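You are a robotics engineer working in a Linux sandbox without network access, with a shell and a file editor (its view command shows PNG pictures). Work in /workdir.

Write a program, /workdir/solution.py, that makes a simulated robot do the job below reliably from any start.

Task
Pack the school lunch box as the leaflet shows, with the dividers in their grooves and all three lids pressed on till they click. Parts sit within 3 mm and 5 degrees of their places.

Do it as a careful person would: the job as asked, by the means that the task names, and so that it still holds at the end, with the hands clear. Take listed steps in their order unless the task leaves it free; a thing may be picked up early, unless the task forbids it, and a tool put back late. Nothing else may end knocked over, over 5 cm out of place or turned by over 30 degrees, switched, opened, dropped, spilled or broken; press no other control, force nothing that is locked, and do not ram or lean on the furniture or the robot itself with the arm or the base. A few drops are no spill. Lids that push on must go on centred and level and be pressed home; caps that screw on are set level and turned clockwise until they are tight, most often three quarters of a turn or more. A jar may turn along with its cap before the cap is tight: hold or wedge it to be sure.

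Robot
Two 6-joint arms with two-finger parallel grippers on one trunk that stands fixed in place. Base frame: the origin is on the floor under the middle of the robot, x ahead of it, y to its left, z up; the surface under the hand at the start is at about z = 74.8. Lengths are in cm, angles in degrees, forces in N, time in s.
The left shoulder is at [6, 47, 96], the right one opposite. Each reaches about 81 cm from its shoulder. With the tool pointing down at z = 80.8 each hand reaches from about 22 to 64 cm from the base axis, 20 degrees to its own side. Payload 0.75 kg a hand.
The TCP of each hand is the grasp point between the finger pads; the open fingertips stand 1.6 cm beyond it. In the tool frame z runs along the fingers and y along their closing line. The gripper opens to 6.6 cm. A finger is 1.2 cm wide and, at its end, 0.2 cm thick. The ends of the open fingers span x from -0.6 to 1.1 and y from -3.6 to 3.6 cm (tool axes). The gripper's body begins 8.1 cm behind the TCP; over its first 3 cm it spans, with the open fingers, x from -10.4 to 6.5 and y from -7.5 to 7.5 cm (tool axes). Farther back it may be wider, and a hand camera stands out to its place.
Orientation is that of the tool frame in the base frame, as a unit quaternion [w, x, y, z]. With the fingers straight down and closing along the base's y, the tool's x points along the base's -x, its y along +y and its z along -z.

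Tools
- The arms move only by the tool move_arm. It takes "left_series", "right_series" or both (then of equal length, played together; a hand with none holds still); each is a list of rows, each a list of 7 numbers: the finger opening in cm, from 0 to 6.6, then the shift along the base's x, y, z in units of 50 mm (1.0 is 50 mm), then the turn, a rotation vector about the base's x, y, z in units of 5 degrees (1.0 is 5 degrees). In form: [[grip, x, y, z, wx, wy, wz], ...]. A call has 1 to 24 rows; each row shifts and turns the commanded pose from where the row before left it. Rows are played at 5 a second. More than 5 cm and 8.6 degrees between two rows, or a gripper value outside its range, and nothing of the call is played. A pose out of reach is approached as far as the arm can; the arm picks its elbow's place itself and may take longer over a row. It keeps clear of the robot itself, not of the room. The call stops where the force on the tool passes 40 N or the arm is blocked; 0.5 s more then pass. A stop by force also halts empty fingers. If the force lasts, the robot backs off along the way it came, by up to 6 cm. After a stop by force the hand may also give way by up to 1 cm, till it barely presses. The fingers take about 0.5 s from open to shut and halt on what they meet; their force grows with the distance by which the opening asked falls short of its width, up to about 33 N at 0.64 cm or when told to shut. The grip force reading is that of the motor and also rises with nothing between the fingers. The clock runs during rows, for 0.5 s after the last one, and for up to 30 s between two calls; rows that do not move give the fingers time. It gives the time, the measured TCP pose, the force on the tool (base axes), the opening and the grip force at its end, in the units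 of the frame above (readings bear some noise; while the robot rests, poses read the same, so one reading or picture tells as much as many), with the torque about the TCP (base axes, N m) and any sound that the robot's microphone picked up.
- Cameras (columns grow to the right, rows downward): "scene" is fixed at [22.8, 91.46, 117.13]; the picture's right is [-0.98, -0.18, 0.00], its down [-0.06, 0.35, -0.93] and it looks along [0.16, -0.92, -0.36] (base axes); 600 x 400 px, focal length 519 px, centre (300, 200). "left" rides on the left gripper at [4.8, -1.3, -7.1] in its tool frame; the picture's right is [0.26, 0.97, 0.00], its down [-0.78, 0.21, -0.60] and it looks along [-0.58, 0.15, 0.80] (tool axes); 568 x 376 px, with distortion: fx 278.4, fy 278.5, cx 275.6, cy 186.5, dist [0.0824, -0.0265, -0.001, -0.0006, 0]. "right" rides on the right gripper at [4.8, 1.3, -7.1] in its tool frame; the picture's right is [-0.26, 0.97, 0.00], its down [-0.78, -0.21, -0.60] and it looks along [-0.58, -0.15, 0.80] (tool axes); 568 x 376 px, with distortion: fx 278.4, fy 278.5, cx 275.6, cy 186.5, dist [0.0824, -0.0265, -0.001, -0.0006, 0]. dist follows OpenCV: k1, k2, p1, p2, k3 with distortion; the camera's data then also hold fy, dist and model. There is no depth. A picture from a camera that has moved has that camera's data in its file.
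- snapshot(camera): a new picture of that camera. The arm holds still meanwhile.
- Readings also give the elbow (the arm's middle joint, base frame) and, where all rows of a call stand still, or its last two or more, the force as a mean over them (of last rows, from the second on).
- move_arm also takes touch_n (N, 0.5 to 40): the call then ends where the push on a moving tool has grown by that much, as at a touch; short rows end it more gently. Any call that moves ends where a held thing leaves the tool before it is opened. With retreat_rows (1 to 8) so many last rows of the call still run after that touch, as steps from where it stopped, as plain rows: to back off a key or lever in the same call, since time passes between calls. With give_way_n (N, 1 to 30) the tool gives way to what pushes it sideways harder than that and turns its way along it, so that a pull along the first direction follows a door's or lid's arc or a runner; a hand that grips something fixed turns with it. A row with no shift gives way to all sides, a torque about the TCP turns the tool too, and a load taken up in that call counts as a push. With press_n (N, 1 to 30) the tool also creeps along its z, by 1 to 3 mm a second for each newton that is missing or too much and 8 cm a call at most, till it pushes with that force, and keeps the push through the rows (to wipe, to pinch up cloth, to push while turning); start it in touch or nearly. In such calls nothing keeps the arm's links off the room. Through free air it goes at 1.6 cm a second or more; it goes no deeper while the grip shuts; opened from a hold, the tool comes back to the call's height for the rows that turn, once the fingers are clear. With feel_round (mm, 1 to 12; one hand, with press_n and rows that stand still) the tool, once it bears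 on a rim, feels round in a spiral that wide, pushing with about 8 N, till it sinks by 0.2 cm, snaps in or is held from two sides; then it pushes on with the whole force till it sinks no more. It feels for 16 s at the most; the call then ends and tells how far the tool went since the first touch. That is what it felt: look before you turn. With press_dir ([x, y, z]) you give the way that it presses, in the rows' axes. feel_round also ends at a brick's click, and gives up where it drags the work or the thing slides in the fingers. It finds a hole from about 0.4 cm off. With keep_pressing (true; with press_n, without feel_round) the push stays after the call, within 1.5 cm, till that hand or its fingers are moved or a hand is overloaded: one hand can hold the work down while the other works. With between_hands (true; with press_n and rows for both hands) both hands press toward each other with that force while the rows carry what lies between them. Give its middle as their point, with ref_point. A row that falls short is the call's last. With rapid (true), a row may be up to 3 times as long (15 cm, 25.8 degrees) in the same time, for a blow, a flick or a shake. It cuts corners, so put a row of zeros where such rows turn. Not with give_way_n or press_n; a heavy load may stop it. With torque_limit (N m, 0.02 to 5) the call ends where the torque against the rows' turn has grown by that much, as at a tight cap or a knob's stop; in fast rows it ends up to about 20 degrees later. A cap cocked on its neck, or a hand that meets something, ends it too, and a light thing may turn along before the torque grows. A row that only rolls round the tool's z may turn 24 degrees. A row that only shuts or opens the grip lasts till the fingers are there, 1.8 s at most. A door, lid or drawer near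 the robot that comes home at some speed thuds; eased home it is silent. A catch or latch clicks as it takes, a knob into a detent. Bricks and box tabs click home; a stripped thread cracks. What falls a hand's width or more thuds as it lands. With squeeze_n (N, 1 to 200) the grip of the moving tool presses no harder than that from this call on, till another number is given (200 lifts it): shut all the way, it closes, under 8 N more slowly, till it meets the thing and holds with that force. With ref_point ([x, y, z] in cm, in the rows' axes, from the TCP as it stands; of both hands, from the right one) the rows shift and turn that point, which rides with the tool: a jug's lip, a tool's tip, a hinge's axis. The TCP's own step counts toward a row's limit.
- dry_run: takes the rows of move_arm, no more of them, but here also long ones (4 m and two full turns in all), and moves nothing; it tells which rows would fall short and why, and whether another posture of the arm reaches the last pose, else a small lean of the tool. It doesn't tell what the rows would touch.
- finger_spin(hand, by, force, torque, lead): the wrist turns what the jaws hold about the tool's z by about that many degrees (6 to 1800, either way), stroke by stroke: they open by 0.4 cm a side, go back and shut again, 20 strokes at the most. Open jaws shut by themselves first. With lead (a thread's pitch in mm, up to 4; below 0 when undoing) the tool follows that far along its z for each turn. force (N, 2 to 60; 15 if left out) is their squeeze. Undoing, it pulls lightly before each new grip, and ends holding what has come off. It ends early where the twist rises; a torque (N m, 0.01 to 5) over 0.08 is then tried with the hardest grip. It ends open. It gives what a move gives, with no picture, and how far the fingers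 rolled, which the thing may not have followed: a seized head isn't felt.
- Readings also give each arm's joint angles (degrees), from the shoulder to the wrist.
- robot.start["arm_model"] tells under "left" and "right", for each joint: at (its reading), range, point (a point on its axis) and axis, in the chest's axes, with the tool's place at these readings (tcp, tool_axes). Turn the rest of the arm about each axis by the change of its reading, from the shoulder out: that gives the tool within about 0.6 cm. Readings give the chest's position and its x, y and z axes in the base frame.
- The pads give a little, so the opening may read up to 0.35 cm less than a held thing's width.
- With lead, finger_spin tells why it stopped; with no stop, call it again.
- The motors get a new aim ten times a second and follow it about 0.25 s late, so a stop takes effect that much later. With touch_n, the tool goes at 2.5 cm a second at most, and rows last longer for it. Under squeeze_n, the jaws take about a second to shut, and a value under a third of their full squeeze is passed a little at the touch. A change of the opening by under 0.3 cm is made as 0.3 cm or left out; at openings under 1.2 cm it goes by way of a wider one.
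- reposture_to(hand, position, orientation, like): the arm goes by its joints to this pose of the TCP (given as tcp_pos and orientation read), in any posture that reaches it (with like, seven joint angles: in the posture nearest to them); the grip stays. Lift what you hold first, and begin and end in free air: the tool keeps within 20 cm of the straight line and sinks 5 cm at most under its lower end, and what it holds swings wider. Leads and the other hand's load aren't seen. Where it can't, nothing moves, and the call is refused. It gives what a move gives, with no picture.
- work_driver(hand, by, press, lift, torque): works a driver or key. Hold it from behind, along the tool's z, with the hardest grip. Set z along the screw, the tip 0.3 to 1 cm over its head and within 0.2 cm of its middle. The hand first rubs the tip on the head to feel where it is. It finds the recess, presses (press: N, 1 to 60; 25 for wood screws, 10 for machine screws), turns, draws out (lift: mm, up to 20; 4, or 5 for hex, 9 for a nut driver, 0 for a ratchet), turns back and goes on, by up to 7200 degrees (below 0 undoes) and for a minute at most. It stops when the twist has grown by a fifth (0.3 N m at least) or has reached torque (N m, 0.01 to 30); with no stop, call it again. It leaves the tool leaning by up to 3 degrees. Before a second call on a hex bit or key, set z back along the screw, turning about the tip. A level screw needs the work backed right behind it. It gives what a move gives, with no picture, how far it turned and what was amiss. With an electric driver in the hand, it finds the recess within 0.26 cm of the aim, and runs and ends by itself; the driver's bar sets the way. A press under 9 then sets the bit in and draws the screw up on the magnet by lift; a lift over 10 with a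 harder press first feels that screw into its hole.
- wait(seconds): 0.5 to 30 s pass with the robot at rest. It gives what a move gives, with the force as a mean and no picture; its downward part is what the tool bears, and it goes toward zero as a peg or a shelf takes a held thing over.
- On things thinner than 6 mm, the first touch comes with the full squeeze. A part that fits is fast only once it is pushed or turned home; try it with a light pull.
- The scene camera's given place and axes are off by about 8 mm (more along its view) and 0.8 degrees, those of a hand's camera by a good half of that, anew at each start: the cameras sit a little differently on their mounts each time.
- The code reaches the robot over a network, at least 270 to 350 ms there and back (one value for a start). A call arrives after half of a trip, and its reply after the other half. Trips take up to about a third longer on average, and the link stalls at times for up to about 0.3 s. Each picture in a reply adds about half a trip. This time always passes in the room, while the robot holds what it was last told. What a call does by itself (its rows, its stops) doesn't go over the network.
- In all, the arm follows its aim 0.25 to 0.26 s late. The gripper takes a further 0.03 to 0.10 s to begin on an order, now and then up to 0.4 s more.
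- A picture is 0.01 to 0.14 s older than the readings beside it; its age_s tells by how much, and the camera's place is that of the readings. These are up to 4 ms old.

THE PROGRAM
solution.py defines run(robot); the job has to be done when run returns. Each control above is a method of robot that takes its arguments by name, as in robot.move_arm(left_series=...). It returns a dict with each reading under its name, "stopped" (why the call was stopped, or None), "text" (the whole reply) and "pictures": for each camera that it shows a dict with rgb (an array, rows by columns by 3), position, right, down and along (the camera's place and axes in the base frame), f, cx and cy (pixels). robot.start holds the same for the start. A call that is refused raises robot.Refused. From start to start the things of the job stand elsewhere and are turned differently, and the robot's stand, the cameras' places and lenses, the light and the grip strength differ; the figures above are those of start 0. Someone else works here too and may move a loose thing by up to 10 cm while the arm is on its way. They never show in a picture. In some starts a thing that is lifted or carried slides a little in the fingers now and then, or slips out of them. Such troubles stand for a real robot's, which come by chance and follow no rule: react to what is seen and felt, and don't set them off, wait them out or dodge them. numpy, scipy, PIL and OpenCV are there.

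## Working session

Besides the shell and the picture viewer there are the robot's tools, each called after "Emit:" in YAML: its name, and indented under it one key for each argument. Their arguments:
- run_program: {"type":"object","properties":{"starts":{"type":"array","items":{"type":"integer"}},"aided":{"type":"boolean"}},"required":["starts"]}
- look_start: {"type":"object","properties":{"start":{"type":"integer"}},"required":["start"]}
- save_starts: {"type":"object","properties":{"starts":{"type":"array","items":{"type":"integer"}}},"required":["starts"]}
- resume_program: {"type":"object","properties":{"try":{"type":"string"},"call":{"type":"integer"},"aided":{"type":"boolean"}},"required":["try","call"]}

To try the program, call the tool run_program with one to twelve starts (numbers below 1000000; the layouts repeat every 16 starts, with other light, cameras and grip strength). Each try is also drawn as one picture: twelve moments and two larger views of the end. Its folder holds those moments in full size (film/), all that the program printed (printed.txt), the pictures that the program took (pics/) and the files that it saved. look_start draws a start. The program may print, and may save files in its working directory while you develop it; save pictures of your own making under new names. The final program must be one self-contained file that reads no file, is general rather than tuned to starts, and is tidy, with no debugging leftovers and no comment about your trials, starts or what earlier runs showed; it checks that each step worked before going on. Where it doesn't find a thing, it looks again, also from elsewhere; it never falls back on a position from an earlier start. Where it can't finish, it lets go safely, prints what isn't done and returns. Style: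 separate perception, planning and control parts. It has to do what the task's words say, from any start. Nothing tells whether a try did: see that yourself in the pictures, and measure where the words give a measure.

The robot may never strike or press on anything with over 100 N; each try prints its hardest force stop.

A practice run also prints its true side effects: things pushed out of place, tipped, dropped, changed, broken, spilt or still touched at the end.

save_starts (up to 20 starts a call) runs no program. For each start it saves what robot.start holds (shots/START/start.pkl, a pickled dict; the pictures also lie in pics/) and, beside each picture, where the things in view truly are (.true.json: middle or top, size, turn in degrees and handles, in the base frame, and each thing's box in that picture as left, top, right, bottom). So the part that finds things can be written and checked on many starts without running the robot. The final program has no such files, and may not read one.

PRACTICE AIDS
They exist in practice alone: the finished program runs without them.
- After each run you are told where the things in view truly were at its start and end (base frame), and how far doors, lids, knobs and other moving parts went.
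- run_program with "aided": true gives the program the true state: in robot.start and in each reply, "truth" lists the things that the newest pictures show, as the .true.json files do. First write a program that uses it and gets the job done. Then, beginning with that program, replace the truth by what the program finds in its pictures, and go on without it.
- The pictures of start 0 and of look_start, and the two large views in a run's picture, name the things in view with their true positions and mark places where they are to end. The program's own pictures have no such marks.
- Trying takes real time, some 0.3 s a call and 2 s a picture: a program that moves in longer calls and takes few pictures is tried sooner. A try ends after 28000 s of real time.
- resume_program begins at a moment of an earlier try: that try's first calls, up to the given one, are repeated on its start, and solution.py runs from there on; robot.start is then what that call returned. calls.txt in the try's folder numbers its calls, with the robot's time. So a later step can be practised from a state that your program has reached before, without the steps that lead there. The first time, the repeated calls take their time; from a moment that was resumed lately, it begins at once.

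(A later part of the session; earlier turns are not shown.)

```bash
cd /workdir && cat src/f_scene.py
```

```text
# =============================================================================
# Perception: finding things and keeping track of them
# =============================================================================
class Thing(Frame):
    """One of the things; sightings counts the pictures that showed it where it is believed to be.

    It is doubtful if it has gone from its place, until several pictures have been searched for it.
    From then on it may have toppled, and its former pose is kept."""

    def __init__(self, belief, kind):
        super().__init__(belief, None, np.eye(4), np.zeros(6))
        self.kind, self.sightings, self.doubtful = kind, 0, False
        self.former, self.groove_seen = None, []
        self.grips_tried, self.spots_tried = [], []

    def lose(self):
        self.sightings, self.doubtful, self.groove_seen = 0, True, []
        if self.kind is self.kind.upright:
            self.former = self.pose

    def kinds(self):
        """The ways in which it may turn up."""
        return [self.kind.upright] + self.kind.upright.toppled * (self.former is not None)

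    def way_up(self):
        """Where a lying divider's upright frame lies in its own, if it tipped over sideways.

        Its groove tells to which side; else it is taken to have tipped away from where it was."""
        along = X * np.sign(self.pose[:3, 0] @ self.former[:3, 0])
        up = Y * np.sign(self.pose[:3, 1] @ ((self.place - self.former[:3, 3]) * [1, 1, 0]))
        if self.groove_seen:
            up = np.cross(along, Z if np.mean(self.groove_seen) > 0.4 else -Z)
        return pose((Z * self.kind.height - up * self.kind.upright.height) / 2, np.c_[along, np.cross(up, along), up])

    @property
    def place(self):
        return self.pose[:3, 3]

    @property
    def middle(self):
        return apply(self.pose, Z * self.kind.height / 2)


class View:
    """A picture, and the frame of the camera that took it."""

    def __init__(self, scene, picture, camera):
        self.scene, self.picture, self.camera = scene, picture, camera
        self.grippers = [(inverse(hand.tool.pose) @ camera.pose,
                          fingers(hand.opening) + PALM * (hand.camera is not camera)) for hand in scene.hands.values()]

    def frozen(self):
        """The same view, to be kept while the camera moves on."""
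        view = copy.copy(self)
        view.camera = Frame(Belief(), None, self.camera.pose, np.zeros(6))
        view.camera.belief.covariance = self.scene.belief.spread(self.camera, self.scene.box)
        return view

    def blur(self, at):
        """How unsure the camera's own pose makes a pose in the room."""
        rows = self.camera.sensitivity(at)
        return rows @ self.camera.belief.covariance @ rows.T + np.diag([0.1, 0.1, 0.1, 0.3, 0.3, 0.3]) ** 2

    def warmth(self):
        """By what factor the picture has too little blue, judged by the box."""
        pixels = self.picture.pixels(apply(inverse(self.camera.pose) @ self.scene.box.pose, 0.8 * BOX.wire))
        teal = sample(self.picture.mask(TEAL), pixels) * self.picture.inside(pixels)
        _, green, blue = teal @ sample(self.picture.rgb, pixels) + 1
        return np.clip(BLUE_TO_GREEN * green / blue, 0.85, 1.25)

    def groove_on(self, divider):
        """For each of some lines along a lying divider's face that nothing hides, whether a dark groove crosses it."""
        lines = np.array([np.linspace((-2, y, 0.5), (2, y, 0.5), 41) for y in (-1.2, 0, 1.2)])
        ahead = apply(inverse(self.camera.pose) @ divider.pose, lines)
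        pixels = self.picture.pixels(ahead)
        clear = self.picture.inside(pixels)
        clear &= ~hidden(ahead / ahead[..., 2:], ahead[..., 2] - 0.3, self.screens(divider))
        green = sample(self.picture.rgb, pixels)[..., 1]
        dips = (green < 0.8 * cv2.morphologyEx(green, cv2.MORPH_CLOSE, np.ones((1, 13)))).any(1)
        return dips[clear.all(1)].tolist()

    def screens(self, without=None):
        """The grippers and things that may hide something."""
        skipped = [without, *self.scene.fittings] if without is self.scene.box else [without]
        return self.grippers + [(inverse(thing.pose) @ self.camera.pose, thing.kind.body)
                                for thing in self.scene.known() if thing not in skipped]

    def outlines(self, kind, screens):
        """The function that gives a kind's visible outlines for a pose in the camera's frame."""
        looks = [(*look, kind.lowest) for look in kind.looks]
        if kind is BOX:
            looks += [(*look, BOX.height - 0.3) for look in self.scene.fittings.values()]

        def parts(seen):
            found = []
            for colour, solids, lowest in looks:
                points, tangents = silhouette(self.picture, solids, seen)
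                high = points[:, 2] > lowest
                found.append((colour, *in_view(self.picture, points[high], tangents[high], solids, seen, screens)))
            return [part for part in found if len(part[1])]
        return parts

    def fit(self, kind, guess, spread, screens):
        """Fit a kind near a pose in the room, and note how much of its outline was in view."""
        fit = Fit(self.picture, self.outlines(kind, screens), inverse(self.camera.pose) @ guess, spread)
        whole = sum(len(silhouette(self.picture, solids, fit.pose)[0]) for _, solids in kind.looks[-1:])
        fit.visible = fit.expected / max(whole / len(kind.looks[-1][1]) ** 0.8, 1)
        return fit

    def support(self, kind, yaw, places, bare):
        """How well the picture bears out a kind's outline, at each of some places close together."""
        picture, to_camera = self.picture, inverse(self.camera.pose)
        seen = to_camera @ flat_pose(*places.mean(0), yaw)
        shifts = (places - places.mean(0)) @ to_camera[:3, :3].T
        score = np.zeros(len(places))
        for colour, solids in kind.looks:
            spacing = solids[0].radius * picture.focal[0] / max(seen[2, 3], 5) / 8
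            points, tangents = silhouette(picture, solids, seen, spacing)
            points, _, normals = in_view(picture, points, tangents, solids, seen, [], margin=-150)
            if len(points) < 8:
                continue
            pixels = picture.pixels(apply(seen, points) + shifts[:, None])
            clear = picture.inside(pixels) * sample(bare, pixels)
            for reach in (2.5, max(grid_step(kind) * picture.focal[0] / seen[2, 3], 4)):
                inner, outer = pixels - reach * normals, pixels + reach * normals
                step = np.linalg.norm(sample(picture.tones, inner) - sample(picture.tones, outer), axis=-1)
                like = sample(picture.mask(colour), inner) * (1 - 0.65 * sample(picture.mask(colour), outer))
                score += (clear * like * step / (step + 0.094)).mean(1) / 2 / len(kind.looks)
        return score

    def guesses(self, kind, around, radius, yaws):
        """The few flat poses within a radius at which a kind most likely stands."""
        picture, scene, step = self.picture, self.scene, grid_step(kind)
        offsets = np.array(list(itertools.product(np.arange(-radius, radius, step), repeat=2)))
        spots = around[:2] + offsets[np.linalg.norm(offsets, axis=1) < radius]
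        places = np.c_[spots, scene.ground(kind, spots)]
        colour, solids = kind.looks[0]
        ahead = apply(inverse(self.camera.pose), places + Z * solids[0].middle[2])
        pixels = picture.pixels(ahead)
        likely = picture.inside(pixels) & (ahead[:, 2] > 3) & scene.on_table(places)
        likely &= sample(cv2.blur(picture.mask(colour), (15, 15)), pixels[None])[0] > 0.1
        places = places[likely]
        grid = np.stack(np.meshgrid(*[np.arange(0, size, 4) for size in picture.size]), -1)
        bare = ~hidden(picture.rays(grid), np.inf, self.grippers)
        bare = cv2.resize(as_bytes(bare), tuple(picture.size.tolist()))
        cells = np.unique(places[:, :2] // (10 * step), axis=0, return_inverse=True)[1].ravel()
        scored = [np.zeros((0, 5))]
        for cell, yaw in itertools.product(np.unique(cells), yaws):
            group = places[cells == cell]
            scored.append(np.c_[group, np.full(len(group), yaw), self.support(kind, yaw, group, bare)])
        scored, best = np.vstack(scored), []
        while len(scored) and len(best) < 5 and scored[:, 4].max() > 0.12:
            best.append(scored[np.argmax(scored[:, 4])])
            apart = np.linalg.norm(scored[:, :2] - best[-1][:2], axis=1) > 3.5 * step
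            scored = scored[apart | (np.abs(wrap(scored[:, 3] - best[-1][3], 180)) > 50)]
        return [flat_pose(*row[:4]) for row in best]


def grid_step(kind):
    return max(0.6, kind.radius / 12)


class TableMap:
    """The table from above as the pictures show it: wood counts for one, grey for minus one."""
    CELL = 0.5

    def __init__(self):
        self.xs, self.ys = np.arange(10, 85, self.CELL), np.arange(-70, 80, self.CELL)
        self.points = np.stack(np.meshgrid(self.xs, self.ys, [TABLE + 0.8], indexing="ij"), -1)[:, :, 0]
        self.votes, self.weights = np.zeros((2, len(self.xs), len(self.ys)))

    def add(self, view):
        picture, ahead = view.picture, apply(inverse(view.camera.pose), self.points)
        pixels = picture.pixels(ahead)
        clear = picture.inside(pixels) & (ahead[..., 2] > 5)
        clear &= ~hidden(ahead / np.maximum(ahead[..., 2:], 1), ahead[..., 2], view.screens())
        weights = clear * ((view.camera.pose[2, 3] - TABLE) / np.linalg.norm(ahead, axis=-1)) ** 6
        self.votes += weights * (sample(picture.mask(WOOD), pixels) - sample(picture.mask(GREY), pixels))
        self.weights += weights

    @property
    def wood(self):
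        return (self.votes / (self.weights + 0.02)).astype(np.float32)

    def mat(self, side_of, sign):
        """The pose of the grey oblong on one side of a place, and how well wood surrounds it, up to 2."""
        offsets = np.arange(-40, 41) * self.CELL
        grid = np.stack(np.meshgrid(offsets, offsets, indexing="ij"), -1)
        allowed = (np.abs(self.xs - side_of[0])[:, None] < 20) & (np.abs(sign * (self.ys - side_of[1]) - 35) < 15)
        found = []
        for yaw in np.arange(-8, 8.1, 1.0):
            beyond = (np.abs(grid @ about_z(yaw)[:2, :2]) - MAT_HALF).max(-1)
            outer, inner = np.interp(beyond, [0, 0.4, 3], [0, 1, 0]), np.interp(beyond, [-3, -0.4, 0], [0.05, 1, 0])
            pattern = (outer / outer.sum() - inner / inner.sum()).astype(np.float32)
            scores = cv2.filter2D(self.wood, -1, pattern, borderType=cv2.BORDER_CONSTANT) * allowed
            row, column = np.unravel_index(np.argmax(scores), scores.shape)
            found.append((flat_pose(self.xs[row], self.ys[column], TABLE, yaw), scores[row, column]))
        return max(found, key=lambda entry: entry[1])

    def near_edge(self, mats):
        """The x at which the wood begins in front of the mats."""
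        corners = np.vstack([apply(mat.pose, MAT.foot) for mat in mats])
        span = (self.ys > corners[:, 1].min()) & (self.ys < corners[:, 1].max())
        profile = self.votes[:, span].sum(1) / (self.weights[:, span].sum(1) + 1e-3)
        rises = np.correlate(profile, np.repeat([-1, 1], 5), "same") * (self.xs < corners[:, 0].min())
        return self.xs[np.argmax(rises)] if rises.max() > 2.5 else corners[:, 0].min()


class Scene:
    """Everything that is known about the hands and the things."""
    FLAT = np.array([0.6, 0.6, 0.04, 0.2, 0.2, 5.0])
    LEANING = np.array([0.6, 0.6, 0.3, 4.0, 4.0, 6.0])
    PROPPED = np.array([0.7, 0.7, 1.0, 16.0, 5.0, 6.0])
    IN_GRIP = np.array([0.3, 0.08, 0.3, 1.0, 5.0, 1.0])

    def __init__(self, kinds):
        self.belief = Belief()
        self.hands = {side: Hand(self.belief, side) for side in SIDES}
        self.box = Thing(self.belief, BOX)
        self.mats = [Thing(self.belief, MAT) for _ in range(2)]
        self.parts = [Thing(self.belief, kind) for kind in kinds]
        self.things = [self.box] + self.parts
        self.fittings, self.pegs = {}, []
        self.near_edge, self.far_edge = 0.0, 85.0

    def known(self):
        """The loose things whose places are known."""
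        return [thing for thing in self.things if thing.sightings]

    def tracked(self):
        return [thing for thing in self.known() if thing not in self.fittings]

    def packed(self):
        return [thing for thing in self.known() if thing.parent and not self.holder(thing)]

    def holder(self, thing):
        return next((hand for hand in self.hands.values() if hand.held is thing), None)

    def free_sides(self):
        return [side for side, hand in self.hands.items() if not hand.held]

    def fix(self, divider, local):
        """A divider sits in its grooves: from now on its top edge counts as a part of the box."""
        self.belief.reset(divider, self.box, local, np.zeros(6))
        colour, solids = divider.kind.looks[0]
        self.fittings[divider] = (colour, [Solid(apply(local, solids[0].corners))])

    def recast(self, thing, kind):
        """Describe a thing by another kind with the same upright one."""
        self.belief.displace(thing, thing.kind.frame @ inverse(kind.frame))
        thing.kind = kind

    def on_table(self, places):
        return (places[..., 0] > self.near_edge - 1.5) & (places[..., 0] < self.far_edge)

    def settle_mats(self, table_map):
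        """Take the two mats and the room to work in from a map; False if it doesn't show them well."""
        found = [table_map.mat(self.box.place, sign) for sign in (1, -1)]
        if min(score for _, score in found) < 0.8:
            return False
        for mat, (at, _) in zip(self.mats, found):
            mat.local, mat.sightings = at, 1
        self.near_edge = table_map.near_edge(self.mats)
        self.far_edge = max(apply(mat.pose, MAT.foot)[:, 0].max() for mat in self.mats) + 3
        return True

    def settle_pegs(self):
        """The dividers stand in the tray between pegs, which stay when they are gone."""
        for divider in [thing for thing in self.known() if thing.kind in DIVIDERS]:
            for x in (4.6, -4.6) if divider.kind is LONG_DIVIDER else (0,):
                self.pegs.append(Thing(Belief(), PEGS))
                self.pegs[-1].local, self.pegs[-1].sightings = divider.pose @ pose(X * x), 1

    def ground(self, kind, spots):
        """The height at which a thing would stand at each spot."""
        heights = np.full(len(spots), TABLE)
        bases = [(mat, MAT_HALF, MAT_HEIGHT) for mat in self.mats]
        bases += [(self.box, (7.5, 10.5), BOX_LID_SEAT + 0.2 if kind is BOX_LID else BOX_FLOOR)]
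        bases += [(part, (7.5, 3.0), BOX_FLOOR + part.kind.height) for part in self.packed()
                  if part.kind is FREEZER_BLOCK and kind is not BOX_LID]
        for base, half, height in bases:
            if base.sightings and base.kind is not kind:
                inside = np.abs(apply(inverse(base.pose), np.c_[spots, heights])[:, :2]) < half
                heights[inside.all(1)] = TABLE + height
        return heights

    def rests(self, kind, near):
        """The ways a thing may rest near a pose, flat, propped up or leaning on a mat's edge: (pose, sigmas)."""
        spot, yaw = near[:2, 3], yaw_of(near)
        heights = set(self.ground(kind, spot + 0.7 * np.array([[0, 0], [1, 0], [-1, 0], [0, 1], [0, -1]])))
        if kind in DIVIDERS and any(np.linalg.norm(pegs.place[:2] - spot) < 6 for pegs in self.pegs):
            heights.add(max(heights) + PEGS.height)
        ways = [(flat_pose(*spot, height, yaw), self.FLAT) for height in heights]
        if kind is not BOX and np.linalg.norm(spot - self.box.place[:2]) < 11:
            ways += [(flat_pose(*spot, max(heights), yaw), self.LEANING)]
        if kind in LYING_DIVIDERS:
            return ways + [(flat_pose(*spot, max(heights) + 1.2, yaw), self.PROPPED)]
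        for mat in [mat for mat in self.mats if mat.sightings]:
            local = apply(inverse(mat.pose), near[:3, 3])[:2]
            beyond = np.abs(local) - MAT_HALF
            outward = mat.pose[:3, np.argmax(beyond)] * np.sign(local[np.argmax(beyond)])
            extent = (kind.foot @ about_z(yaw).T @ outward).max()
            if -0.8 < beyond.max() < extent + 0.8:
                angle = np.arctan2(MAT_HEIGHT, max(beyond.max(), 0.3) + extent)
                rotation = turn(np.cross(Z, outward) * angle / DEG) @ about_z(yaw)
                ways.append((pose((*spot, TABLE + extent * np.sin(angle)), rotation), self.LEANING))
        return ways

    def absorb(self, view, frame, fit, floor, slack=None):
        """Take in a fit. Where it is too surprising, the frame has moved within its slack."""
        rows, values = fit.measurement(inverse(view.camera.pose) @ frame.pose)
        noise = np.eye(len(values)) + rows @ np.diag(np.square(floor)) @ rows.T
        rows = rows @ self.belief.relative(frame, view.camera)
        if slack is not None and self.belief.surprise(rows, values, noise) > 20:
            self.belief.doubt(frame, slack)
        self.belief.update(rows, values, noise)

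    @staticmethod
    def floor(kind):
        """How far a fit may be off, whatever the number of its points."""
        return [0.03, 0.03, 0.05] + [1.2 / kind.radius] * 3 if kind.period else [0.04, 0.04, 0.08, 1.0, 1.0, 1.0]

    def appearance(self, thing):
        holder = self.holder(thing)
        if holder and thing.kind.soft:
            return squashed(thing.kind, int(holder.opening * 10 + 1))
        return thing.kind.packed if thing.parent and not holder else thing.kind

    def chances(self, thing):
        """Where else a thing may be and within what slack, to be tried if less than some share of its outline fits."""
        holder = self.holder(thing)
        if not holder:
            slack = self.PROPPED if thing.kind in LYING_DIVIDERS else self.FLAT
            return [(thing.pose, slack, 0.8)] + [(thing.pose, self.LEANING, 0.6)] * bool(thing.parent)
        swings = [pose(FINGERTIP, about_y(angle)) @ pose(-FINGERTIP) for angle in (12, -12, 24, -24, 36, -36)]
        return [(thing.pose, self.IN_GRIP, 0.8)] + [(holder.tool.pose @ swing @ thing.local, self.IN_GRIP, 0.6)
                                                    for swing in swings]

    def track(self, view, thing):
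        """Whether the picture shows a thing about where it is believed to be; None if it can't tell.

        That the box has moved, or a held thing has swung round, is only believed if it fits far better."""
        screens, kind, chances = view.screens(thing), self.appearance(thing), self.chances(thing)
        spread = self.belief.spread(thing, view.camera) + np.diag([0.06, 0.06, 0.06, 0.3, 0.3, 0.3]) ** 2
        fit, needed = view.fit(kind, thing.pose, spread, screens), chances[0][1]
        if fit.expected < (20 if fit.visible > 0.2 else 55):
            return None
        for guess, slack, enough in chances:
            if fit.share < enough:
                wider = view.fit(kind, guess, spread + np.diag(slack) ** 2, screens)
                leap = np.abs(step_of(inverse(thing.pose) @ guess))
                least = 0.7 + 0.3 * fit.share if thing is self.box or leap.max() > 1 else 0
                if wider.matched > fit.matched / enough + 4 and wider.share > least:
                    fit, needed = wider, slack + leap
        if fit.share < 0.55:
            return False if fit.visible > 0.45 and fit.share < 0.45 else None
        self.absorb(view, thing, fit, self.floor(kind), needed)
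        thing.sightings += 1
        if thing.kind is LYING_LONG_DIVIDER and not self.holder(thing):
            thing.groove_seen += view.groove_on(thing)
        return True

    def weigh(self, view, kind, near, screens, visible):
        """Convincing fits of the ways to rest near a pose: (merit, kind, fit, resting pose, its sigmas)."""
        found = []
        for rest, sigmas in self.rests(kind, near):
            for turned in [rest] + [rest @ flat_pose(0, 0, 0, 180)] * (kind.period == 360):
                blur = view.blur(turned)
                fit = view.fit(kind, turned, blur + np.diag(sigmas) ** 2, screens)
                step = step_of(inverse(turned) @ view.camera.pose @ fit.pose)
                strain = step @ np.linalg.solve(blur + np.diag(sigmas * [3, 3, 1, 1, 1, 3]) ** 2, step)
                merit = fit.share - 0.01 * strain - 0.02 * (sigmas is not self.FLAT)
                if fit.visible > visible and fit.expected > 20 and merit > 0.68:
                    found.append((merit + 0.1 * min(fit.visible, 1), kind, fit, turned, sigmas))
        return found

    def candidates(self, view, kind, around, radius):
        yaws = np.arange(0, 180, 60 / kind.radius) if kind.period else [0]
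        if kind is BOX:
            yaws = np.arange(-40, 41, 8)
        screens, found = view.screens(), []
        wide = np.diag(self.FLAT * [1, 1, 4, 10, 10, 1] * grid_step(kind) / 0.6) ** 2
        for guess in view.guesses(kind, around, radius, yaws):
            rough = view.fit(kind, guess, view.blur(guess) + wide, screens)
            if rough.share > 0.35:
                found += self.weigh(view, kind, view.camera.pose @ rough.pose, screens, 0.5)
        return found

    def adopt(self, view, thing, candidates):
        _, kind, fit, rest, sigmas = max(candidates, key=lambda entry: entry[0])
        self.belief.reset(thing, None, rest, sigmas * [3, 3, 1, 1, 1, 3 * bool(kind.period)])
        self.absorb(view, thing, fit, self.floor(kind))

    def search(self, view, thing, around, radius):
        """Look for a thing in one picture; True if it is found."""
        sightings, thing.sightings = thing.sightings, 0
        found = [entry for entry in self.candidates(view, thing.kind, around, radius)
                 if not self.taken(thing.kind, entry[3])]
        if found:
            self.adopt(view, thing, found)
        thing.sightings, thing.doubtful = sightings + bool(found), thing is not self.box
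        return bool(found)

    def reconsider(self, view, thing):
        """From close by, decide anew which way round a thing is; True if it was seen."""
        found = [entry for entry in self.weigh(view, thing.kind, thing.pose, view.screens(thing), 0.3)
                 if abs(entry[3][2, 3] - thing.place[2]) < PEGS.height / 2]
        if found:
            self.adopt(view, thing, found)
        return bool(found)

    def follow(self, view, thing):
        """Track a thing, and look round it if it has been moved; None if the picture can't tell."""
        seen = self.track(view, thing)
        if seen is False and not thing.parent:
            return self.search(view, thing, thing.place, 13)
        return seen

    def taken(self, kind, at):
        """Whether a known thing already fills the room that a thing at this pose would need."""
        for other in self.known():
            if kind is BOX and other.parent or kind is BOX_LID and (other.parent or other is self.box):
                continue
            points = apply(inverse(other.pose) @ at, kind.wire * 0.8 + Z * 0.1 * kind.height)
            middles = np.linalg.norm(apply(at, Z * kind.height / 2) - other.middle)
            if middles < 1.5 or any((solid.distance(points) < 0).any() for solid in other.kind.body):
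                return True
        return False

    def locate_fingers(self, hand, pictures):
        """Fit the open fingers: they alone stay dark in pictures from different places."""
        picture = Picture({**pictures[0].data, "rgb": np.sort([picture.rgb for picture in pictures], 0)[-2]})
        points, tangents = finger_edges(hand.opening)
        spread = self.belief.spread(hand.tool, hand.camera) + np.diag([0.15, 0.15, 0.15, 0.1, 0.1, 0.1]) ** 2
        fit = Fit(picture, lambda seen: [(BLACK, *in_view(picture, points, tangents, [], seen, []))],
                  inverse(hand.camera.local), spread)
        if fit.share > 0.6:
            self.absorb(View(self, picture, hand.camera), hand.tool, fit, [0.01, 0.01, 0.02, 0.03, 0.03, 0.03])
        return fit.share > 0.6


class Claim(Thing):
    """A thing as one picture seems to show it, to be borne out by other pictures."""

    def __init__(self, kind, rest, sigmas):
        super().__init__(Belief(), kind)
        self.belief.reset(self, None, rest, sigmas)
        self.rest, self.sigmas, self.marks = rest, sigmas, []

    @property
    def merit(self):
        """The mean mark without the worst fifth; few marks count for less, and so does having toppled."""
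        marks = sorted(self.marks)[(len(self.marks) + 1) // 5:]
        return sum(marks) / (len(marks) + 0.3) - 0.03 * (self.kind is not self.kind.upright)

    def covers(self, kind, rest, sigmas):
        """Whether that would be the same claim again."""
        shift, turned = np.abs(rest - self.rest)[:3, 3], wrap(yaw_of(rest) - yaw_of(self.rest), kind.period or 1)
        return kind is self.kind and sigmas is self.sigmas and (shift < (0.5, 0.5, 0.3)).all() and abs(turned) < 8

    def hear(self, view):
        """Mark how well a view agrees, if it shows the place."""
        blur = view.blur(self.pose)
        fit = view.fit(self.kind, self.pose, self.belief.covariance + blur, view.screens())
        if fit.visible > 0.4 and fit.expected > 20:
            rows, values = fit.measurement(inverse(view.camera.pose) @ self.pose)
            noise = np.eye(len(values)) + rows @ (blur + np.diag(np.square(Scene.floor(self.kind)))) @ rows.T
            self.marks.append(fit.share - 0.015 * min(self.belief.surprise(rows, values, noise), 20))
            if self.marks[-1] > 0.6:
                self.belief.update(rows, values, noise)
                self.sightings += 1


class Census:
    """Finds some things in several pictures together. The claims that they bear out best win."""

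    def __init__(self, scene, things):
        self.scene, self.things = scene, things
        self.views, self.claims = [], []
        for thing in things:
            thing.sightings, thing.doubtful = 0, False

    def add(self, view, around):
        """Take in a frozen view, and place the things anew; True once all of them are certain."""
        for thing in self.things:
            thing.sightings = 0
        for claim in self.claims:
            claim.hear(view)
        self.views.insert(0, view)
        for kind in dict.fromkeys(kind for thing in self.things for kind in thing.kinds()):
            for _, _, _, rest, sigmas in self.scene.candidates(view, kind, around, 35):
                if not any(claim.covers(kind, rest, sigmas) for claim in self.claims):
                    self.claims.append(Claim(kind, rest, sigmas))
                    for witness in self.views:
                        self.claims[-1].hear(witness)
        return self.settle() == len(self.things)

    def settle(self):
        """Give each thing the best claim that leaves room for the others; how many are certain."""
        certain = 0
        for claim in sorted(self.claims, key=lambda claim: -claim.merit):
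            thing = next((thing for thing in self.things if claim.kind in thing.kinds() and not thing.sightings), None)
            if thing and claim.merit > 0.58 and not self.scene.taken(claim.kind, claim.pose):
                sigmas = claim.sigmas * [0.6, 0.6, 1, 1, 1, 0.5 * bool(claim.kind.period)]
                self.scene.belief.reset(thing, None, claim.pose, sigmas)
                thing.kind, thing.sightings = claim.kind, claim.sightings
                certain += claim.sightings > 2 and claim.merit > 0.7
        return certain
```

```bash
cd /workdir && cat src/e_things.py; cat dev/trace.py; ls runs/027_start177 | head -20; wc runs/027_start177/notes.txt
```

```text
# =============================================================================
# Perception: what the things and the grippers look like
# =============================================================================
TABLE = 74.8
BOX_FLOOR = 0.33
MAT_HEIGHT = 1.2
MAT_HALF = (14.5, 13.5)
POT_LID_SEAT = 4.47
BOX_LID_SEAT = 3.9

TEAL = Colour((150, 165, 198, 207), (0.12, 0.28), (8, 20))
BLUE_TO_GREEN = 1.09  # in the box's teal, under white light
PALE_TEAL = Colour((142, 160, 205, 215), (0.08, 0.18), (8, 20))
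BLUE = Colour((194, 203, 228, 240), (0.15, 0.35), (20, 40))
PURPLE = Colour((232, 248, 300, 325), (0.1, 0.3), (8, 20))
YELLOW = Colour((34, 43, 64, 72), (0.15, 0.35), (25, 50))
GREEN = Colour((56, 64, 105, 130), (0.15, 0.35), (15, 30))
ORANGE = Colour((12, 20, 50, 58), (0.35, 0.65), (40, 110))
CREAM = Colour((15, 28, 66, 80), (-1, 0, 0.35, 0.6), (70, 150))
CRUST = Colour((26, 33, 50, 58), (-1, 0, 0.72, 0.9), (35, 70))
BROWN = Colour((-50, -35, 18, 28), (0.12, 0.3), (0, 5, 130, 230))
WOOD = Colour((8, 16, 38, 46), (0.25, 0.4), (15, 30))
GREY = Colour((-200, -190, 190, 200), (-1, 0, 0.2, 0.38), (10, 25))
BLACK = Colour((-200, -190, 190, 200), (-1, 0, 1, 2), (-1, 0, 70, 130))


def bread(hsv):
    """A soft test for bread, which is cream in the light and brownish in the shade."""
    return np.maximum(CREAM(hsv), CRUST(hsv))


def pale_on_blue(hsv):
    """A soft test for thin marks that are paler than the blue round them."""
    white = hsv[..., 2] * (1 - hsv[..., 1])
    ground = cv2.morphologyEx(white, cv2.MORPH_OPEN, np.ones((9, 9)))
    return np.interp((white - ground) / (ground + 10), [0.1, 0.3], [0, 1]) * BLUE(hsv)


class Kind:
    """A kind of thing. Its frame stands on the middle of its foot; fingers close along its y.

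    It looks the same after a turn by its period, and a round thing has the period 0.
    Its outline counts only above some lowest height."""

    def __init__(self, name, period, looks, body=None, soft=False, lowest=-np.inf):
        self.name, self.period, self.looks, self.soft, self.lowest = name, period, looks, soft, lowest
        self.body = body or [solid for _, solids in looks for solid in solids]
        self.packed = self.upright = self
        self.toppled, self.frame = [], np.eye(4)
        self.wire = np.vstack([solid.wire() for solid in self.body])
        self.height = self.wire[:, 2].max()
        self.radius = np.linalg.norm(self.wire[:, :2], axis=1).max()
        self.foot = self.wire[self.wire[:, 2] < 0.3]

    def once_packed(self, lowest, looks=None):
        """Note what to go by in the box, where low edges lie in shade or against their own colour."""
        self.packed = Kind(self.name, self.period, looks or self.looks, self.body, lowest=lowest)
        return self

    def turned(self, rotation, period, looks=None):
        """The same kind after a rotation, on its new foot. It keeps note of the upright kind and its frame."""
        looks = looks or self.looks
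        points = np.vstack([solid.corners for _, solids in looks for solid in solids]) @ rotation.T
        frame = pose(-np.r_[(points.min(0) + points.max(0))[:2] / 2, points[:, 2].min()], rotation)
        kind = Kind(self.name, period, [(colour, [Solid(apply(frame, solid.corners)) for solid in solids])
                                        for colour, solids in looks])
        kind.upright, kind.frame = self, frame
        return kind

    def may_topple(self, *how):
        self.toppled.append(self.turned(*how))
        return self.toppled[-1]


@functools.lru_cache(maxsize=None)
def squashed(kind, millimetres):
    """A soft kind as it looks between the fingers."""
    scale = np.array([1, min(millimetres / 20 / kind.wire[:, 1].max(), 1), 1])
    return Kind(kind.name, kind.period, [(colour, [Solid(solid.corners * scale) for solid in solids])
                                         for colour, solids in kind.looks])


def oval(radius, half_height, centre, lowest):
    """The profile of an ellipsoid, from a latitude up."""
    angles = np.linspace(lowest, 88, int((90 - lowest) / 12) + 2) * DEG
    return list(zip(radius * np.cos(angles), centre + half_height * np.sin(angles)))


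def pot_kinds(name, colour):
    """A snack pot, its lid, and the two as one."""
    cup = lathe((2.15, 0), (2.3, 0.15), (2.53, 4.0))
    collar = lathe((2.67, 3.95), (2.77, 4.1), (2.56, 4.9), (2.46, 5.0))
    lid, lid_on = [lathe((2.83, z), (2.85, z + 1.09), (2.74, z + 1.2)) for z in (0, POT_LID_SEAT)]
    return (Kind(f"{name} pot", 0, [(colour, [cup, collar])]).once_packed(3.9),
            Kind(f"{name} pot lid", 0, [(colour, [lid])]).once_packed(0.5),
            Kind(f"closed {name} pot", 0, [(colour, [cup, collar, lid_on])]).once_packed(3.9))


BOX = Kind("lunch box", 180, [(TEAL, [Solid(oblong(7.8, 10.8, 4.6, 0.6), oblong(7.8, 10.8, 0.3, 0.6),
                                            oblong(7.6, 10.6, 0, 0.6)), slab(8.2, 11.2, 3.45, 3.75, 0.1)])],
           [block((s * 7.5, s * 7.8), (-10.8, 10.8), (0, 4.6)) for s in (1, -1)]
           + [block((-7.8, 7.8), (s * 10.5, s * 10.8), (0, 4.6)) for s in (1, -1)]
           + [block((s * 7.8, s * 8.2), (-11.2, 11.2), (3.45, 3.75)) for s in (1, -1)]
           + [block((-8.2, 8.2), (s * 10.8, s * 11.2), (3.45, 3.75)) for s in (1, -1)])
MAT = Kind("mat", 180, [(GREY, [slab(*MAT_HALF, 0, MAT_HEIGHT, 1.0, 0.1)])])
PEGS = Kind("pair of pegs", 180, [(GREY, [block((-1.5, 1.5), (-0.6, 0.6), (0, 1.2))])])
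LONG_DIVIDER = Kind("long divider", 360, [(GREEN, [slab(7.45, 0.15, 0, 4.1), block((-0.5, 0.5), (0, 0.65), (0, 3.9))])])
SHORT_DIVIDER = Kind("short divider", 180, [(ORANGE, [slab(3.3, 0.15, 0, 4.1)])])
FREEZER_BLOCK = Kind("freezer block", 180, [(BLUE, [slab(6.8, 2.7, 0, 1.55, 0.5, 0.25)])]).once_packed(0, [
    (pale_on_blue, [block((x - 0.18, x + 0.18), (-2, 2), (1.55, 1.6)) for x in 1.3 * np.arange(-4, 5)]),
    (BLUE, [slab(6.8, 2.7, 1.05, 1.55, 0.5, 0.24)])])
SANDWICH = Kind("sandwich", 180, [(bread, [slab(3.1, 2.6, 0, 2.7, 0.3, 0.1)])], soft=True)
PURPLE_POT, PURPLE_LID, CLOSED_PURPLE_POT = pot_kinds("purple", PURPLE)
YELLOW_POT, YELLOW_LID, CLOSED_YELLOW_POT = pot_kinds("yellow", YELLOW)
MUFFIN = Kind("muffin", 0, [(BROWN, [lathe((1.85, 0), (2.55, 2.8)), lathe((2.4, 2.55), *oval(2.7, 1.7, 2.95, 0))])],
              soft=True).once_packed(2.7, [(BROWN, [lathe((2.4, 2.8), *oval(2.72, 1.7, 3.2, 0))])])
SATSUMA = Kind("satsuma", 0, [(ORANGE, [lathe(*oval(2.7, 2.25, 1.9, -57.5))])],
               soft=True).once_packed(2.0, [(ORANGE, [lathe(*oval(2.7, 2.25, 2.25, -57.5))])])
BOX_LID = Kind("box lid", 180, [(GREEN, [slab(4.0, 0.75, 3.0, 5.0, 0.3, 0.15)]),
                                (PALE_TEAL, [slab(11.15, 8.15, 0, 3.0, 0.15)])]).once_packed(2.0)

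LYING_LONG_DIVIDER = LONG_DIVIDER.may_topple(turn(X * -90), 180, [(GREEN, LONG_DIVIDER.body[:1])])
LYING_SHORT_DIVIDER = SHORT_DIVIDER.may_topple(turn(X * -90), 180)
LYING_CUPS = [kind.may_topple(about_y(tilt), 360) for kind, tilt in [(PURPLE_POT, 83), (YELLOW_POT, 83), (MUFFIN, 74)]]
CROSSWISE_SANDWICH = SANDWICH.turned(about_z(90), 180)

DIVIDERS = (LONG_DIVIDER, SHORT_DIVIDER)
LYING_DIVIDERS = (LYING_LONG_DIVIDER, LYING_SHORT_DIVIDER)
LIDS = (PURPLE_LID, YELLOW_LID, BOX_LID)

FINGERTIP = np.array([0.45, 0.0, 1.6])


@functools.lru_cache(maxsize=None)
def finger_solids(millimetres):
    blade = [(0.96, 0, 1.6), (-0.07, 0, 1.6), (0.96, 0.07, 1.6), (-0.07, 0.07, 1.6),
             (-2.39, 0.59, -5.5), (2.45, 0.5, -5.5), (2.1, 2.35, -3.9), (-1.9, 2.35, -3.9)]
    root = list(itertools.product((-2, 3.05), (0.1, 2.9), (-5.15, -7.5))) + [(2.1, 2.9, -4.3), (2.1, 0.1, -4.3)]
    return [Solid((np.array(part) + Y * millimetres / 20) * [1, sign, 1]) for part in (blade, root) for sign in (1, -1)]


def fingers(opening):
    return finger_solids(int(round(opening * 10)))


PALM = [block((-3.2, 3), (-7.6, 7.6), (-10.2, -8.1)), block((3, 6.5), (-2.8, 2.8), (-9.5, -7.1)),
        block((-11.5, -3), (-3.5, 3.5), (-14, -9.9)), block((-3.5, 3), (-3, 3), (-22, -10))]


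def finger_edges(opening):
    """Points on those edges of the fingers that the hand's own camera sees sharply, and their directions."""
    corners = np.array([(0.96, 0, 1.6), (-0.07, 0, 1.6), (-1.57, 0.38, -3), (0.96, 0.07, 1.6), (1.91, 1.96, -3)])
    points, tangents = [], []
    for sign in (1, -1):
        placed = (corners + Y * opening / 2) * [1, sign, 1]
        for a, b, shares in [(0, 1, np.linspace(0.25, 0.75, 8)), (1, 2, np.linspace(0.05, 0.8, 24)),
                             (4, 3, np.linspace(0.45, 0.95, 20))]:
            points += [placed[a] + share * (placed[b] - placed[a]) for share in shares]
            tangents += [sign * (placed[a] - placed[b])] * len(shares)
    return np.array(points), np.array(tangents)


# ---------------------------------------------------------------- development tracing
import pickle, time, traceback, resource
np.set_printoptions(precision=2, suppress=True, linewidth=200)
class Trace:
    NAMES={'lunch box':'teal lunch box','sandwich':'sandwich quarter','purple pot':'purple snack pot','yellow pot':'yellow snack pot','muffin':'chocolate muffin','box lid':'lunch box lid','closed purple pot':'purple snack pot','closed yellow pot':'yellow snack pot'}
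    def __init__(s): s.f=open('notes.txt','w'); s.truth={}; s.log=[]; s.t=0; s.calls=0; s.depth=0; s.t0=time.time(); s.npic=0; s.scene=None
    def note(s,*a): print(f'{s.calls:4d} {s.t:5.0f}'+' '*s.depth,*a,file=s.f); s.f.flush()
    def take(s,r):
        names={t['name'] for t in r.get('truth',[])}
        for n in names: s.truth[n]=[t for t in r['truth'] if t['name']==n]
    def true(s,thing):
        ts=s.truth.get(s.NAMES.get(thing.kind.name,thing.kind.name))
        return min(ts,key=lambda t:np.linalg.norm(np.array(t['centre'])-thing.middle)) if ts else None
    def rel(s,thing):
        t=s.true(thing); b=s.true(s.scene.box)
        if not t or not b: return ''
        B=flat_pose(*b['centre'][:2],74.8,b['yaw']+90)
        if thing is s.scene.box: return f"true {t['centre'][:2]} {t['yaw']+90:.0f} est {thing.place[:2]} {yaw_of(thing.pose):.1f}"
        L=inverse(s.scene.box.pose)@thing.pose
        return f"true {apply(inverse(B),t['centre'])} foot {t['foot_top_z'][0]-74.8:.1f} y{t['yaw']:.0f} t{t['tilt']} est {apply(inverse(s.scene.box.pose),thing.middle)} y{yaw_of(L):.1f} t{tilt_of(L):.1f}"
TR=Trace(); note=TR.note
class Spy:
    def __init__(s,robot): s.r=robot; s.start=robot.start; s.Refused=robot.Refused; TR.take(robot.start)
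    def __getattr__(s,name):
        def call(**kw):
            r=getattr(s.r,name)(**kw); TR.calls+=name!='snapshot'; TR.t=r.get('t',TR.t); TR.take(r)
            if name=='snapshot': TR.npic+=1
            else:
                x=[l for l in r['text'].split('\n') if not l.startswith(('t:','left_','right_','chest','stops so','left joints allow','right joints allow')) and l.strip()]
                if x: note('REPLY',' | '.join(x)[:330])
            return r
        return call
def short(v):
    if isinstance(v,Thing): return v.kind.name
    if isinstance(v,(Arm,Hand)): return v.side
    if isinstance(v,Grasp): y,l=yaw_and_lean(v.hold); return f'<{v.side} c{v.cost:.1f} at{v.hold[:2,3]} y{y:.0f} l{-l[1]:.0f} t{yaw_of(v.first_turn):.0f},{yaw_of(v.last_turn):.0f}>'
    if isinstance(v,Goal): return f'goal{v.local[:3,3]}'
    if isinstance(v,np.ndarray) and v.shape==(4,4): return f'P{v[:3,3]}'
    if isinstance(v,(list,tuple)): return '['+','.join(short(x) for x in v[:6])+']'
    if isinstance(v,(Scene,View)): return ''
    return str(v)[:60]
def traced(owner,name,after=None,head=True):
    f=owner[name] if isinstance(owner,dict) else getattr(owner,name); skip=0 if isinstance(owner,dict) else 1
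    def g(*a,**k):
        if head: note(name,*[short(x) for x in a[skip:]]); TR.depth+=1
        try: r=f(*a,**k)
        except Exception as e:
            if head: TR.depth-=1; note('!!',name,repr(e)[:200])
            raise
        if head: TR.depth-=1
        if after: after(r,*a,**k)
        return r
    if isinstance(owner,dict): owner[name]=g
    else: setattr(owner,name,g)
def _view(r,s,arm):
    _fits.clear()
    sc=s.scene; TR.scene=sc; d=r.picture.data
    TR.log.append(dict(side=arm.side,call=TR.calls,c={**d,'rgb':None},warmth=arm.hand.warmth,cam=arm.hand.camera.pose,
        tools={k:(h.tool.pose,h.opening) for k,h in sc.hands.items()},things=[(t.kind.name,t.pose,t.sightings) for t in sc.things],truth=dict(TR.truth),mats=[m.pose for m in sc.mats]))
    with open('log.pkls','ab') as f: pickle.dump(TR.log[-1],f)
    TR.log[-1]=dict(side=arm.side)
traced(Mover,'view',_view,False)
_fits=[]
def _fit(r,*a,**k): _fits.append(r)
traced(View,'fit',_fit,False)
def _track(r,s,view,thing):
    f=_fits[-1] if len(_fits)==1 else max(_fits[-3:],key=lambda f:f.matched); n=len(_fits); _fits.clear()
    if r is False or (r is None and f.expected>=(20 if f.visible>.2 else 55)) or (r and s.holder(thing)):
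        note(f'  #{len(TR.log)-1}',TR.log[-1]['side'][0],thing.kind.name,r,f'{f.matched}/{f.expected} v{f.visible:.2f}',TR.rel(thing) if r else '')
traced(Scene,'track',_track,False)
def _adopt(r,s,view,thing,c): _fits.clear(); note(f'  #{len(TR.log)-1} adopt',thing.kind.name,f'm{max(x[0] for x in c):.2f}',thing.place,f'y{yaw_of(thing.pose):.0f} t{tilt_of(thing.pose):.0f}',(TR.true(thing) or {}).get('centre',''))
traced(Scene,'adopt',_adopt,False)
traced(Scene,'locate_fingers',lambda r,s,h,p:note('fingers',r,step_of(inverse(camera_mount(h.side))@h.camera.local)),False)
traced(TableMap,'mat',lambda r,*a:note('mat',r[0][:2,3],'%.0f %.2f'%(yaw_of(r[0]),r[1])),False)
traced(Scene,'settle_mats',lambda r,s,m:note('mats',r,'edges %.1f %.1f'%(s.near_edge,s.far_edge),[t['centre'] for n in ('white draining board','grey snack board') for t in TR.truth.get(n,[])]),False)
def _go(r,s,target,*a,**k):
    e=(s.pose-target)[:3,3]
    if np.abs(e).max()>.3: note('  go',s.side,'err',e,s.reply[s.side+'_ft_force'])
traced(Arm,'go',_go,False)
traced(Arm,'set_grip',lambda r,s,w,*a,**k:note('  grip',s.side,w,'->',s.hand.opening,s.reply[s.side+'_finger_force']) if w==0 else None,False)
traced(Arm,'push',lambda r,s,f:note('  push',f,s.pose[:3,3]),False)
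traced(Arm,'anchor')
for n in ('take','set_down','slot_in','drag','shift','slide','press'): traced(Handler,n)
traced(Handler,'servo',lambda r,s,arm,goal,off,*a:note('  servo',step_of(inverse(goal.pose@off)@arm.hand.held.pose)),False)
traced(Handler,'cover'); traced(Job,'uncover'); traced(Job,'review')
_ends=Goal.ends
def ends(s,d):
    r=_ends(s,d)
    if TR.scene.holder(d): note('  ends',r.ravel(),TR.rel(d))
    return r
Goal.ends=ends
_let_go=Handler.let_go
def let_go(s,arm,goal,fall):
    t=arm.hand.held
    if goal.base: s.mover.view(arm) if DEVLOOK else 0; note('LETGO',t.kind.name,'fall %.2f'%fall,TR.rel(t))
    _let_go(s,arm,goal,fall)
Handler.let_go=let_go; DEVLOOK=True
traced(Handler,'inspect',lambda r,s,t:note('INSPECT',t.kind.name,TR.rel(t)),False)
traced(Surveyor,'calibrate',lambda r,s,arm:note('offsets',arm.hand.flange.offsets,'w%.2f'%arm.hand.warmth,TR.rel(s.scene.box)))
def _census(ts):
    out=[]; b=TR.true(TR.scene.box)
    for t in ts:
        x=TR.true(t) if t.sightings else None
        if not x or not b: out.append((t.kind.name,t.sightings)); continue
        e=t.middle-x['centre']-np.r_[TR.scene.box.place[:2]-b['centre'][:2],0]
        if t.sightings<3 or np.linalg.norm(e[:2])>1.1 or abs(e[2])>.4 or abs(tilt_of(t.pose)-x['tilt'])>5: out.append((t.kind.name,t.sightings,str(e),round(tilt_of(t.pose)),x['tilt']))
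    note('found',len(TR.log),out)
traced(Surveyor,'look_for',lambda r,s,ts,*a,**k:_census(ts))
traced(Surveyor,'begin',lambda r,s:_census(s.scene.parts),False)
traced(Job,'pack',lambda r,s,st:note('DONE',st.thing.kind.name,TR.rel(st.thing)),False)
for n in ('move_to','put_back'): traced(Job,n)
_print=print
def print(*a,**k):
    if 'file' not in k: note('PRINT',*a)
    if 'file' in k or not str(a[0]).startswith('Going on'): _print(*a,**k)
_run=run
def run(robot):
    try: _run(Spy(robot))
    except Exception: note(traceback.format_exc()); _print('CRASH',traceback.format_exc()[-600:])
    finally:
        note('END real',round(time.time()-TR.t0),'cpu',round(time.process_time()),'pictures',TR.npic,'MB',resource.getrusage(resource.RUSAGE_SELF).ru_maxrss//1024); pickle.dump(TR.moves,open('moves.pkl','wb'))
TR.moves=[]
_follow=Arm.follow
def follow(s,path,pace=3.5,free=True,**k):
    rec=dict(side=s.side,call=TR.calls,start=s.hand.flange.readings.copy(),target=s.hand.readings_for(path[-1]),terms=s.joints.terms.copy(),free=free,pace=pace,held=s.hand.held and s.hand.held.kind.name)
    play=s.play
    def p(commands,**o): rec['commands']=np.array([joints_for(s.side,c) for c in commands]); return play(commands,**o)
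    s.play=p
    try: r=_follow(s,path,pace,free,**k)
    finally: del s.play
    rec.update(end=s.hand.flange.readings.copy(),stopped=r,force=s.reply[s.side+'_ft_force']); TR.moves.append(rec); return r
Arm.follow=follow
calls.txt
film
film.png
log.pkls
moves.pkl
notes.txt
pics
printed.txt
solution.py
  219  3019 16498 runs/027_start177/notes.txt
```

```bash
cd /workdir && sed -n 95,219p runs/027_start177/notes.txt | cut -c1-260
```

```text
 153   606  anchor
 158   623 found 89 []
 158   623 move_to satsuma P[ 40.5 -24.   76. ] <right c0.0 at[0.35 0.  ] y0 l5 t45,30>
 158   623  take satsuma <right c0.0 at[0.35 0.  ] y0 l5 t45,30>
 164   647     grip right 0 -> 5.15 5.7
 165   649     #91 r satsuma True 98/114 v0.93 true [  2.9 -29.1   5. ] foot 2.9 y-90 t0 est [  2.59 -29.19   5.14] y43.4 t0.3
 165   649  set_down right goal[ 40.5 -24.   76. ] 2.0
 168   658     #92 r satsuma True 92/117 v0.95 true [  2.1 -40.8   9.9] foot 7.8 y-104 t1 est [  1.43 -40.94  10.03] y29.1 t0.3
 173   671 move_to freezer block P[ 40.5 -12.   76. ] <right c12.9 at[-3.19  0.  ] y0 l30 t0,180>
 173   671  take freezer block <right c12.9 at[-3.19  0.  ] y0 l30 t0,180>
 178   686     grip right 0 -> 5.32 32.4
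 179   689   REPLY stopped in row 7 (right hand): the held thing left the tool; the commanded pose is now the measured one
 179   689  !! take Trouble('the freezer block slipped out of the fingers')
 179   689 !! move_to Trouble('the freezer block slipped out of the fingers')
 179   689 PRINT Going on after a mishap: the freezer block slipped out of the fingers.
 179   689 look_for [freezer block] [55.41 -6.35 78.24]
 180   692    go right err [0.47 0.34 1.51] [19.0, 11.1, -0.6]
 180   692  anchor
 183   698    #95 r yellow pot False 0/45 v0.97 
 184   703    #96 r yellow pot None 0/29 v0.27 
 186   711    #97 l yellow pot False 6/36 v1.03 
 186   711    #97 l satsuma None 17/21 v0.78 
 186   711 found 98 []
 186   711 move_to freezer block P[ 40.5 -12.   76. ] <right c12.4 at[-3.08  0.  ] y0 l25 t0,180>
 186   711  take freezer block <right c12.4 at[-3.08  0.  ] y0 l25 t0,180>
 194   735     grip right 0 -> 5.32 33.1
 195   737     #100 r freezer block True 159/172 v0.91 true [ 16.5 -23.7   3.8] foot 3.0 y-8 t0 est [ 16.4  -23.85   3.8 ] y81.4 t0.6
 195   737  set_down right goal[ 40.5 -12.   76. ] 2.0
 200   755     #101 r freezer block True 113/135 v0.71 true [  2.1 -29.    8.6] foot 7.7 y-165 t0 est [  1.63 -28.67   8.54] y-75.7 t0.6
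 200   755     #101 r yellow pot None 4/28 v0.38 
 201   759     go right err [0.38 0.87 2.35] [-7.9, -8.7, 12.5]
 201   759  !! set_down Trouble('the right arm was stopped (it fell short)')
 201   759 !! move_to Trouble('the right arm was stopped (it fell short)')
 201   759 PRINT Going on after a mishap: the right arm was stopped (it fell short).
 201   759 put_back right
 201   759  set_down right goal[55.18 -6.67 76.  ] 2.0
 202   762   anchor
 206   773     #102 r freezer block True 170/180 v0.90 true [ 16.8 -23.8   9.3] foot 7.3 y-10 t9 est [ 16.63 -24.     9.25] y79.6 t9.1
 210   785     go right err [0.06 0.03 0.32] [-10.3, -6.7, -1.7]
 211   788 move_to freezer block P[ 40.5 -12.   76. ] <right c15.4 at[-3.08  0.  ] y0 l25 t0,180>
 211   788  take freezer block <right c15.4 at[-3.08  0.  ] y0 l25 t0,180>
 216   802     grip right 0 -> 5.32 32.9
 217   804     #105 r freezer block True 155/172 v0.91 true [ 16.4 -23.8   3.7] foot 2.9 y-9 t0 est [ 16.42 -24.09   3.67] y80.8 t0.4
 217   804  set_down right goal[ 40.5 -12.   76. ] 2.0
 221   819     #106 r freezer block True 118/130 v0.69 true [  2.2 -29.1   8.5] foot 7.6 y-165 t1 est [  1.73 -28.85   8.44] y-75.5 t0.5
 221   819     #106 r yellow pot None 10/27 v0.36 
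 222   822     go right err [0.28 0.84 2.25] [-9.3, -9.9, 13.1]
 222   822  !! set_down Trouble('the right arm was stopped (it fell short)')
 222   822 !! move_to Trouble('the right arm was stopped (it fell short)')
 222   822 PRINT Going on after a mishap: the right arm was stopped (it fell short).
 222   822 put_back right
 222   822  set_down right goal[55.19 -6.65 76.  ] 2.0
 223   825   anchor
 227   837     go right err [ 0.03 -0.21 -0.44] [-14.9, -8.7, -5.1]
 227   837     #107 r freezer block True 117/176 v0.90 true [ 16.7 -24.    9.2] foot 6.6 y-8 t15 est [ 16.43 -24.14   8.43] y81.5 t5.4
 229   843     go right err [0.18 0.01 0.52] [-18.4, -12.1, -0.8]
 230   846     go right err [0.23 0.05 0.35] [24.7, 15.5, 0.6]
 231   848     go right err [0.15 0.02 0.31] [13.9, 10.9, -0.9]
 235   857 move_to freezer block P[ 40.5 -10.   76. ] <right c15.6 at[-3.08  0.  ] y0 l25 t0,180>
 235   857  take freezer block <right c15.6 at[-3.08  0.  ] y0 l25 t0,180>
 241   874     grip right 0 -> 5.32 33.2
 242   876     go right err [-0.04 -0.06 -0.42] [18.9, 13.6, -3.5]
 242   876     #110 r freezer block True 156/170 v0.91 true [ 16.8 -23.7   3.6] foot 2.7 y-10 t0 est [ 16.71 -23.99   3.52] y79.7 t0.7
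 242   876  set_down right goal[ 40.5 -10.   76. ] 2.0
 246   889     #111 r freezer block True 130/144 v0.77 true [  2.1 -26.9   8.7] foot 7.8 y-121 t1 est [  1.7  -26.87   8.63] y-31.0 t0.8
 247   892     go right err [0.04 0.49 0.4 ] [-0.5, 1.6, 0.9]
 248   896     go right err [0.3  0.62 1.57] [-4.0, -3.5, 12.5]
 249   898     go right err [0.33 0.63 1.54] [2.3, 8.4, 13.0]
 250   901     go right err [0.35 0.64 1.54] [-3.6, -1.2, 9.9]
 251   904     go right err [0.38 0.64 1.52] [-3.7, -4.1, 11.7]
 254   911 take freezer block <left c14.2 at[-0.29  0.  ] y0 l35 t0,0>
 257   952    #112 l freezer block None 29/64 v0.17 
 257   952    #112 l yellow pot False 1/67 v1.01 
 259   958    go left err [-0.04 -0.09  0.39] [-5.4, 13.0, -1.1]
 260   960    go left err [-0.1   0.04 -0.34] [0.1, -3.5, -1.9]
 261   962    #113 l freezer block None 23/105 v0.22 
 261   962    #113 l purple pot False 21/52 v0.55 
 261   962    #113 l yellow pot False 7/35 v0.64 
 261   962 !! take Trouble("the freezer block isn't where it should be")
 261   962 PRINT Going on after a mishap: the freezer block isn't where it should be.
 261   962 look_for [freezer block] [40.95 -9.27 76.  ]
 263   968    #114 r yellow pot False 5/25 v0.56 
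 266   980    #115 r yellow pot False 1/26 v0.57 
 267   985    #116 r yellow pot False 5/50 v0.96 
 269   992    #117 l yellow pot False 4/37 v1.09 
 271  1001    #119 r yellow pot False 2/34 v0.83 
 272  1007    #120 l yellow pot False 0/41 v1.03 
 274  1018    #122 r yellow pot False 7/62 v0.96 
 278  1036    #126 r yellow pot False 2/42 v1.00 
 281  1052    #129 r yellow pot False 6/19 v0.50 
 283  1063    #131 r yellow pot False 3/56 v1.04 
 285  1072    #132 l satsuma False 13/22 v0.88 
 288  1087    #135 r yellow pot False 3/20 v0.53 
 291  1103    #137 l yellow pot False 4/50 v1.05 
 293  1114    #139 r purple pot None 20/42 v1.11 
 293  1114    #139 r yellow pot False 2/45 v1.06 
 295  1125    #141 r yellow pot False 4/36 v1.10 
 295  1125 found 142 [('freezer block', 0)]
 295  1125 look_for [purple pot] [48.38 -5.75 75.99]
 296  1130    #142 r yellow pot False 4/46 v0.88 
 297  1134    #143 r yellow pot False 4/45 v0.97 
 298  1138    #144 l yellow pot False 1/39 v1.08 
 298  1138 found 145 []
 298  1138 look_for [yellow pot] [ 49.12 -16.28  76.01]
 317  1227    #162 r purple pot None 16/30 v0.97 
 328  1284 found 173 []
 328  1284 look_for [freezer block]
 329  1289    #173 l yellow pot False 11/29 v0.87 
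 338  1333    #182 r yellow pot None 21/46 v0.88 
 348  1381    #191 l yellow pot False 11/23 v0.73 
 354  1412    #197 r yellow pot None 33/63 v0.95 
 358  1428    #199 l yellow pot False 22/52 v0.94 
 358  1428 found 200 [('freezer block', 0)]
 358  1428 look_for [freezer block,sandwich,sandwich,purple pot,yellow pot,purple pot lid]
 390  1648 found 228 [('freezer block', 0)]
 390  1648 look_for [freezer block]
 392  1658    #228 l yellow pot False 13/29 v0.89 
 401  1703    #237 r yellow pot None 22/45 v0.86 
 411  1751    #246 l yellow pot False 12/24 v0.76 
 417  1782    #252 r yellow pot None 30/61 v0.91 
 421  1799    #254 l yellow pot None 24/50 v0.91 
 421  1799 found 255 [('freezer block', 0)]
 421  1799 PRINT Giving up: the freezer block isn't to be seen.
 423  1808 PRINT Not done: freezer block, sandwich, sandwich, purple pot, yellow pot, purple pot lid, yellow pot lid, muffin, satsuma, box lid.
 423  1808 END real 1964 cpu 319 pictures 255 MB 238
```

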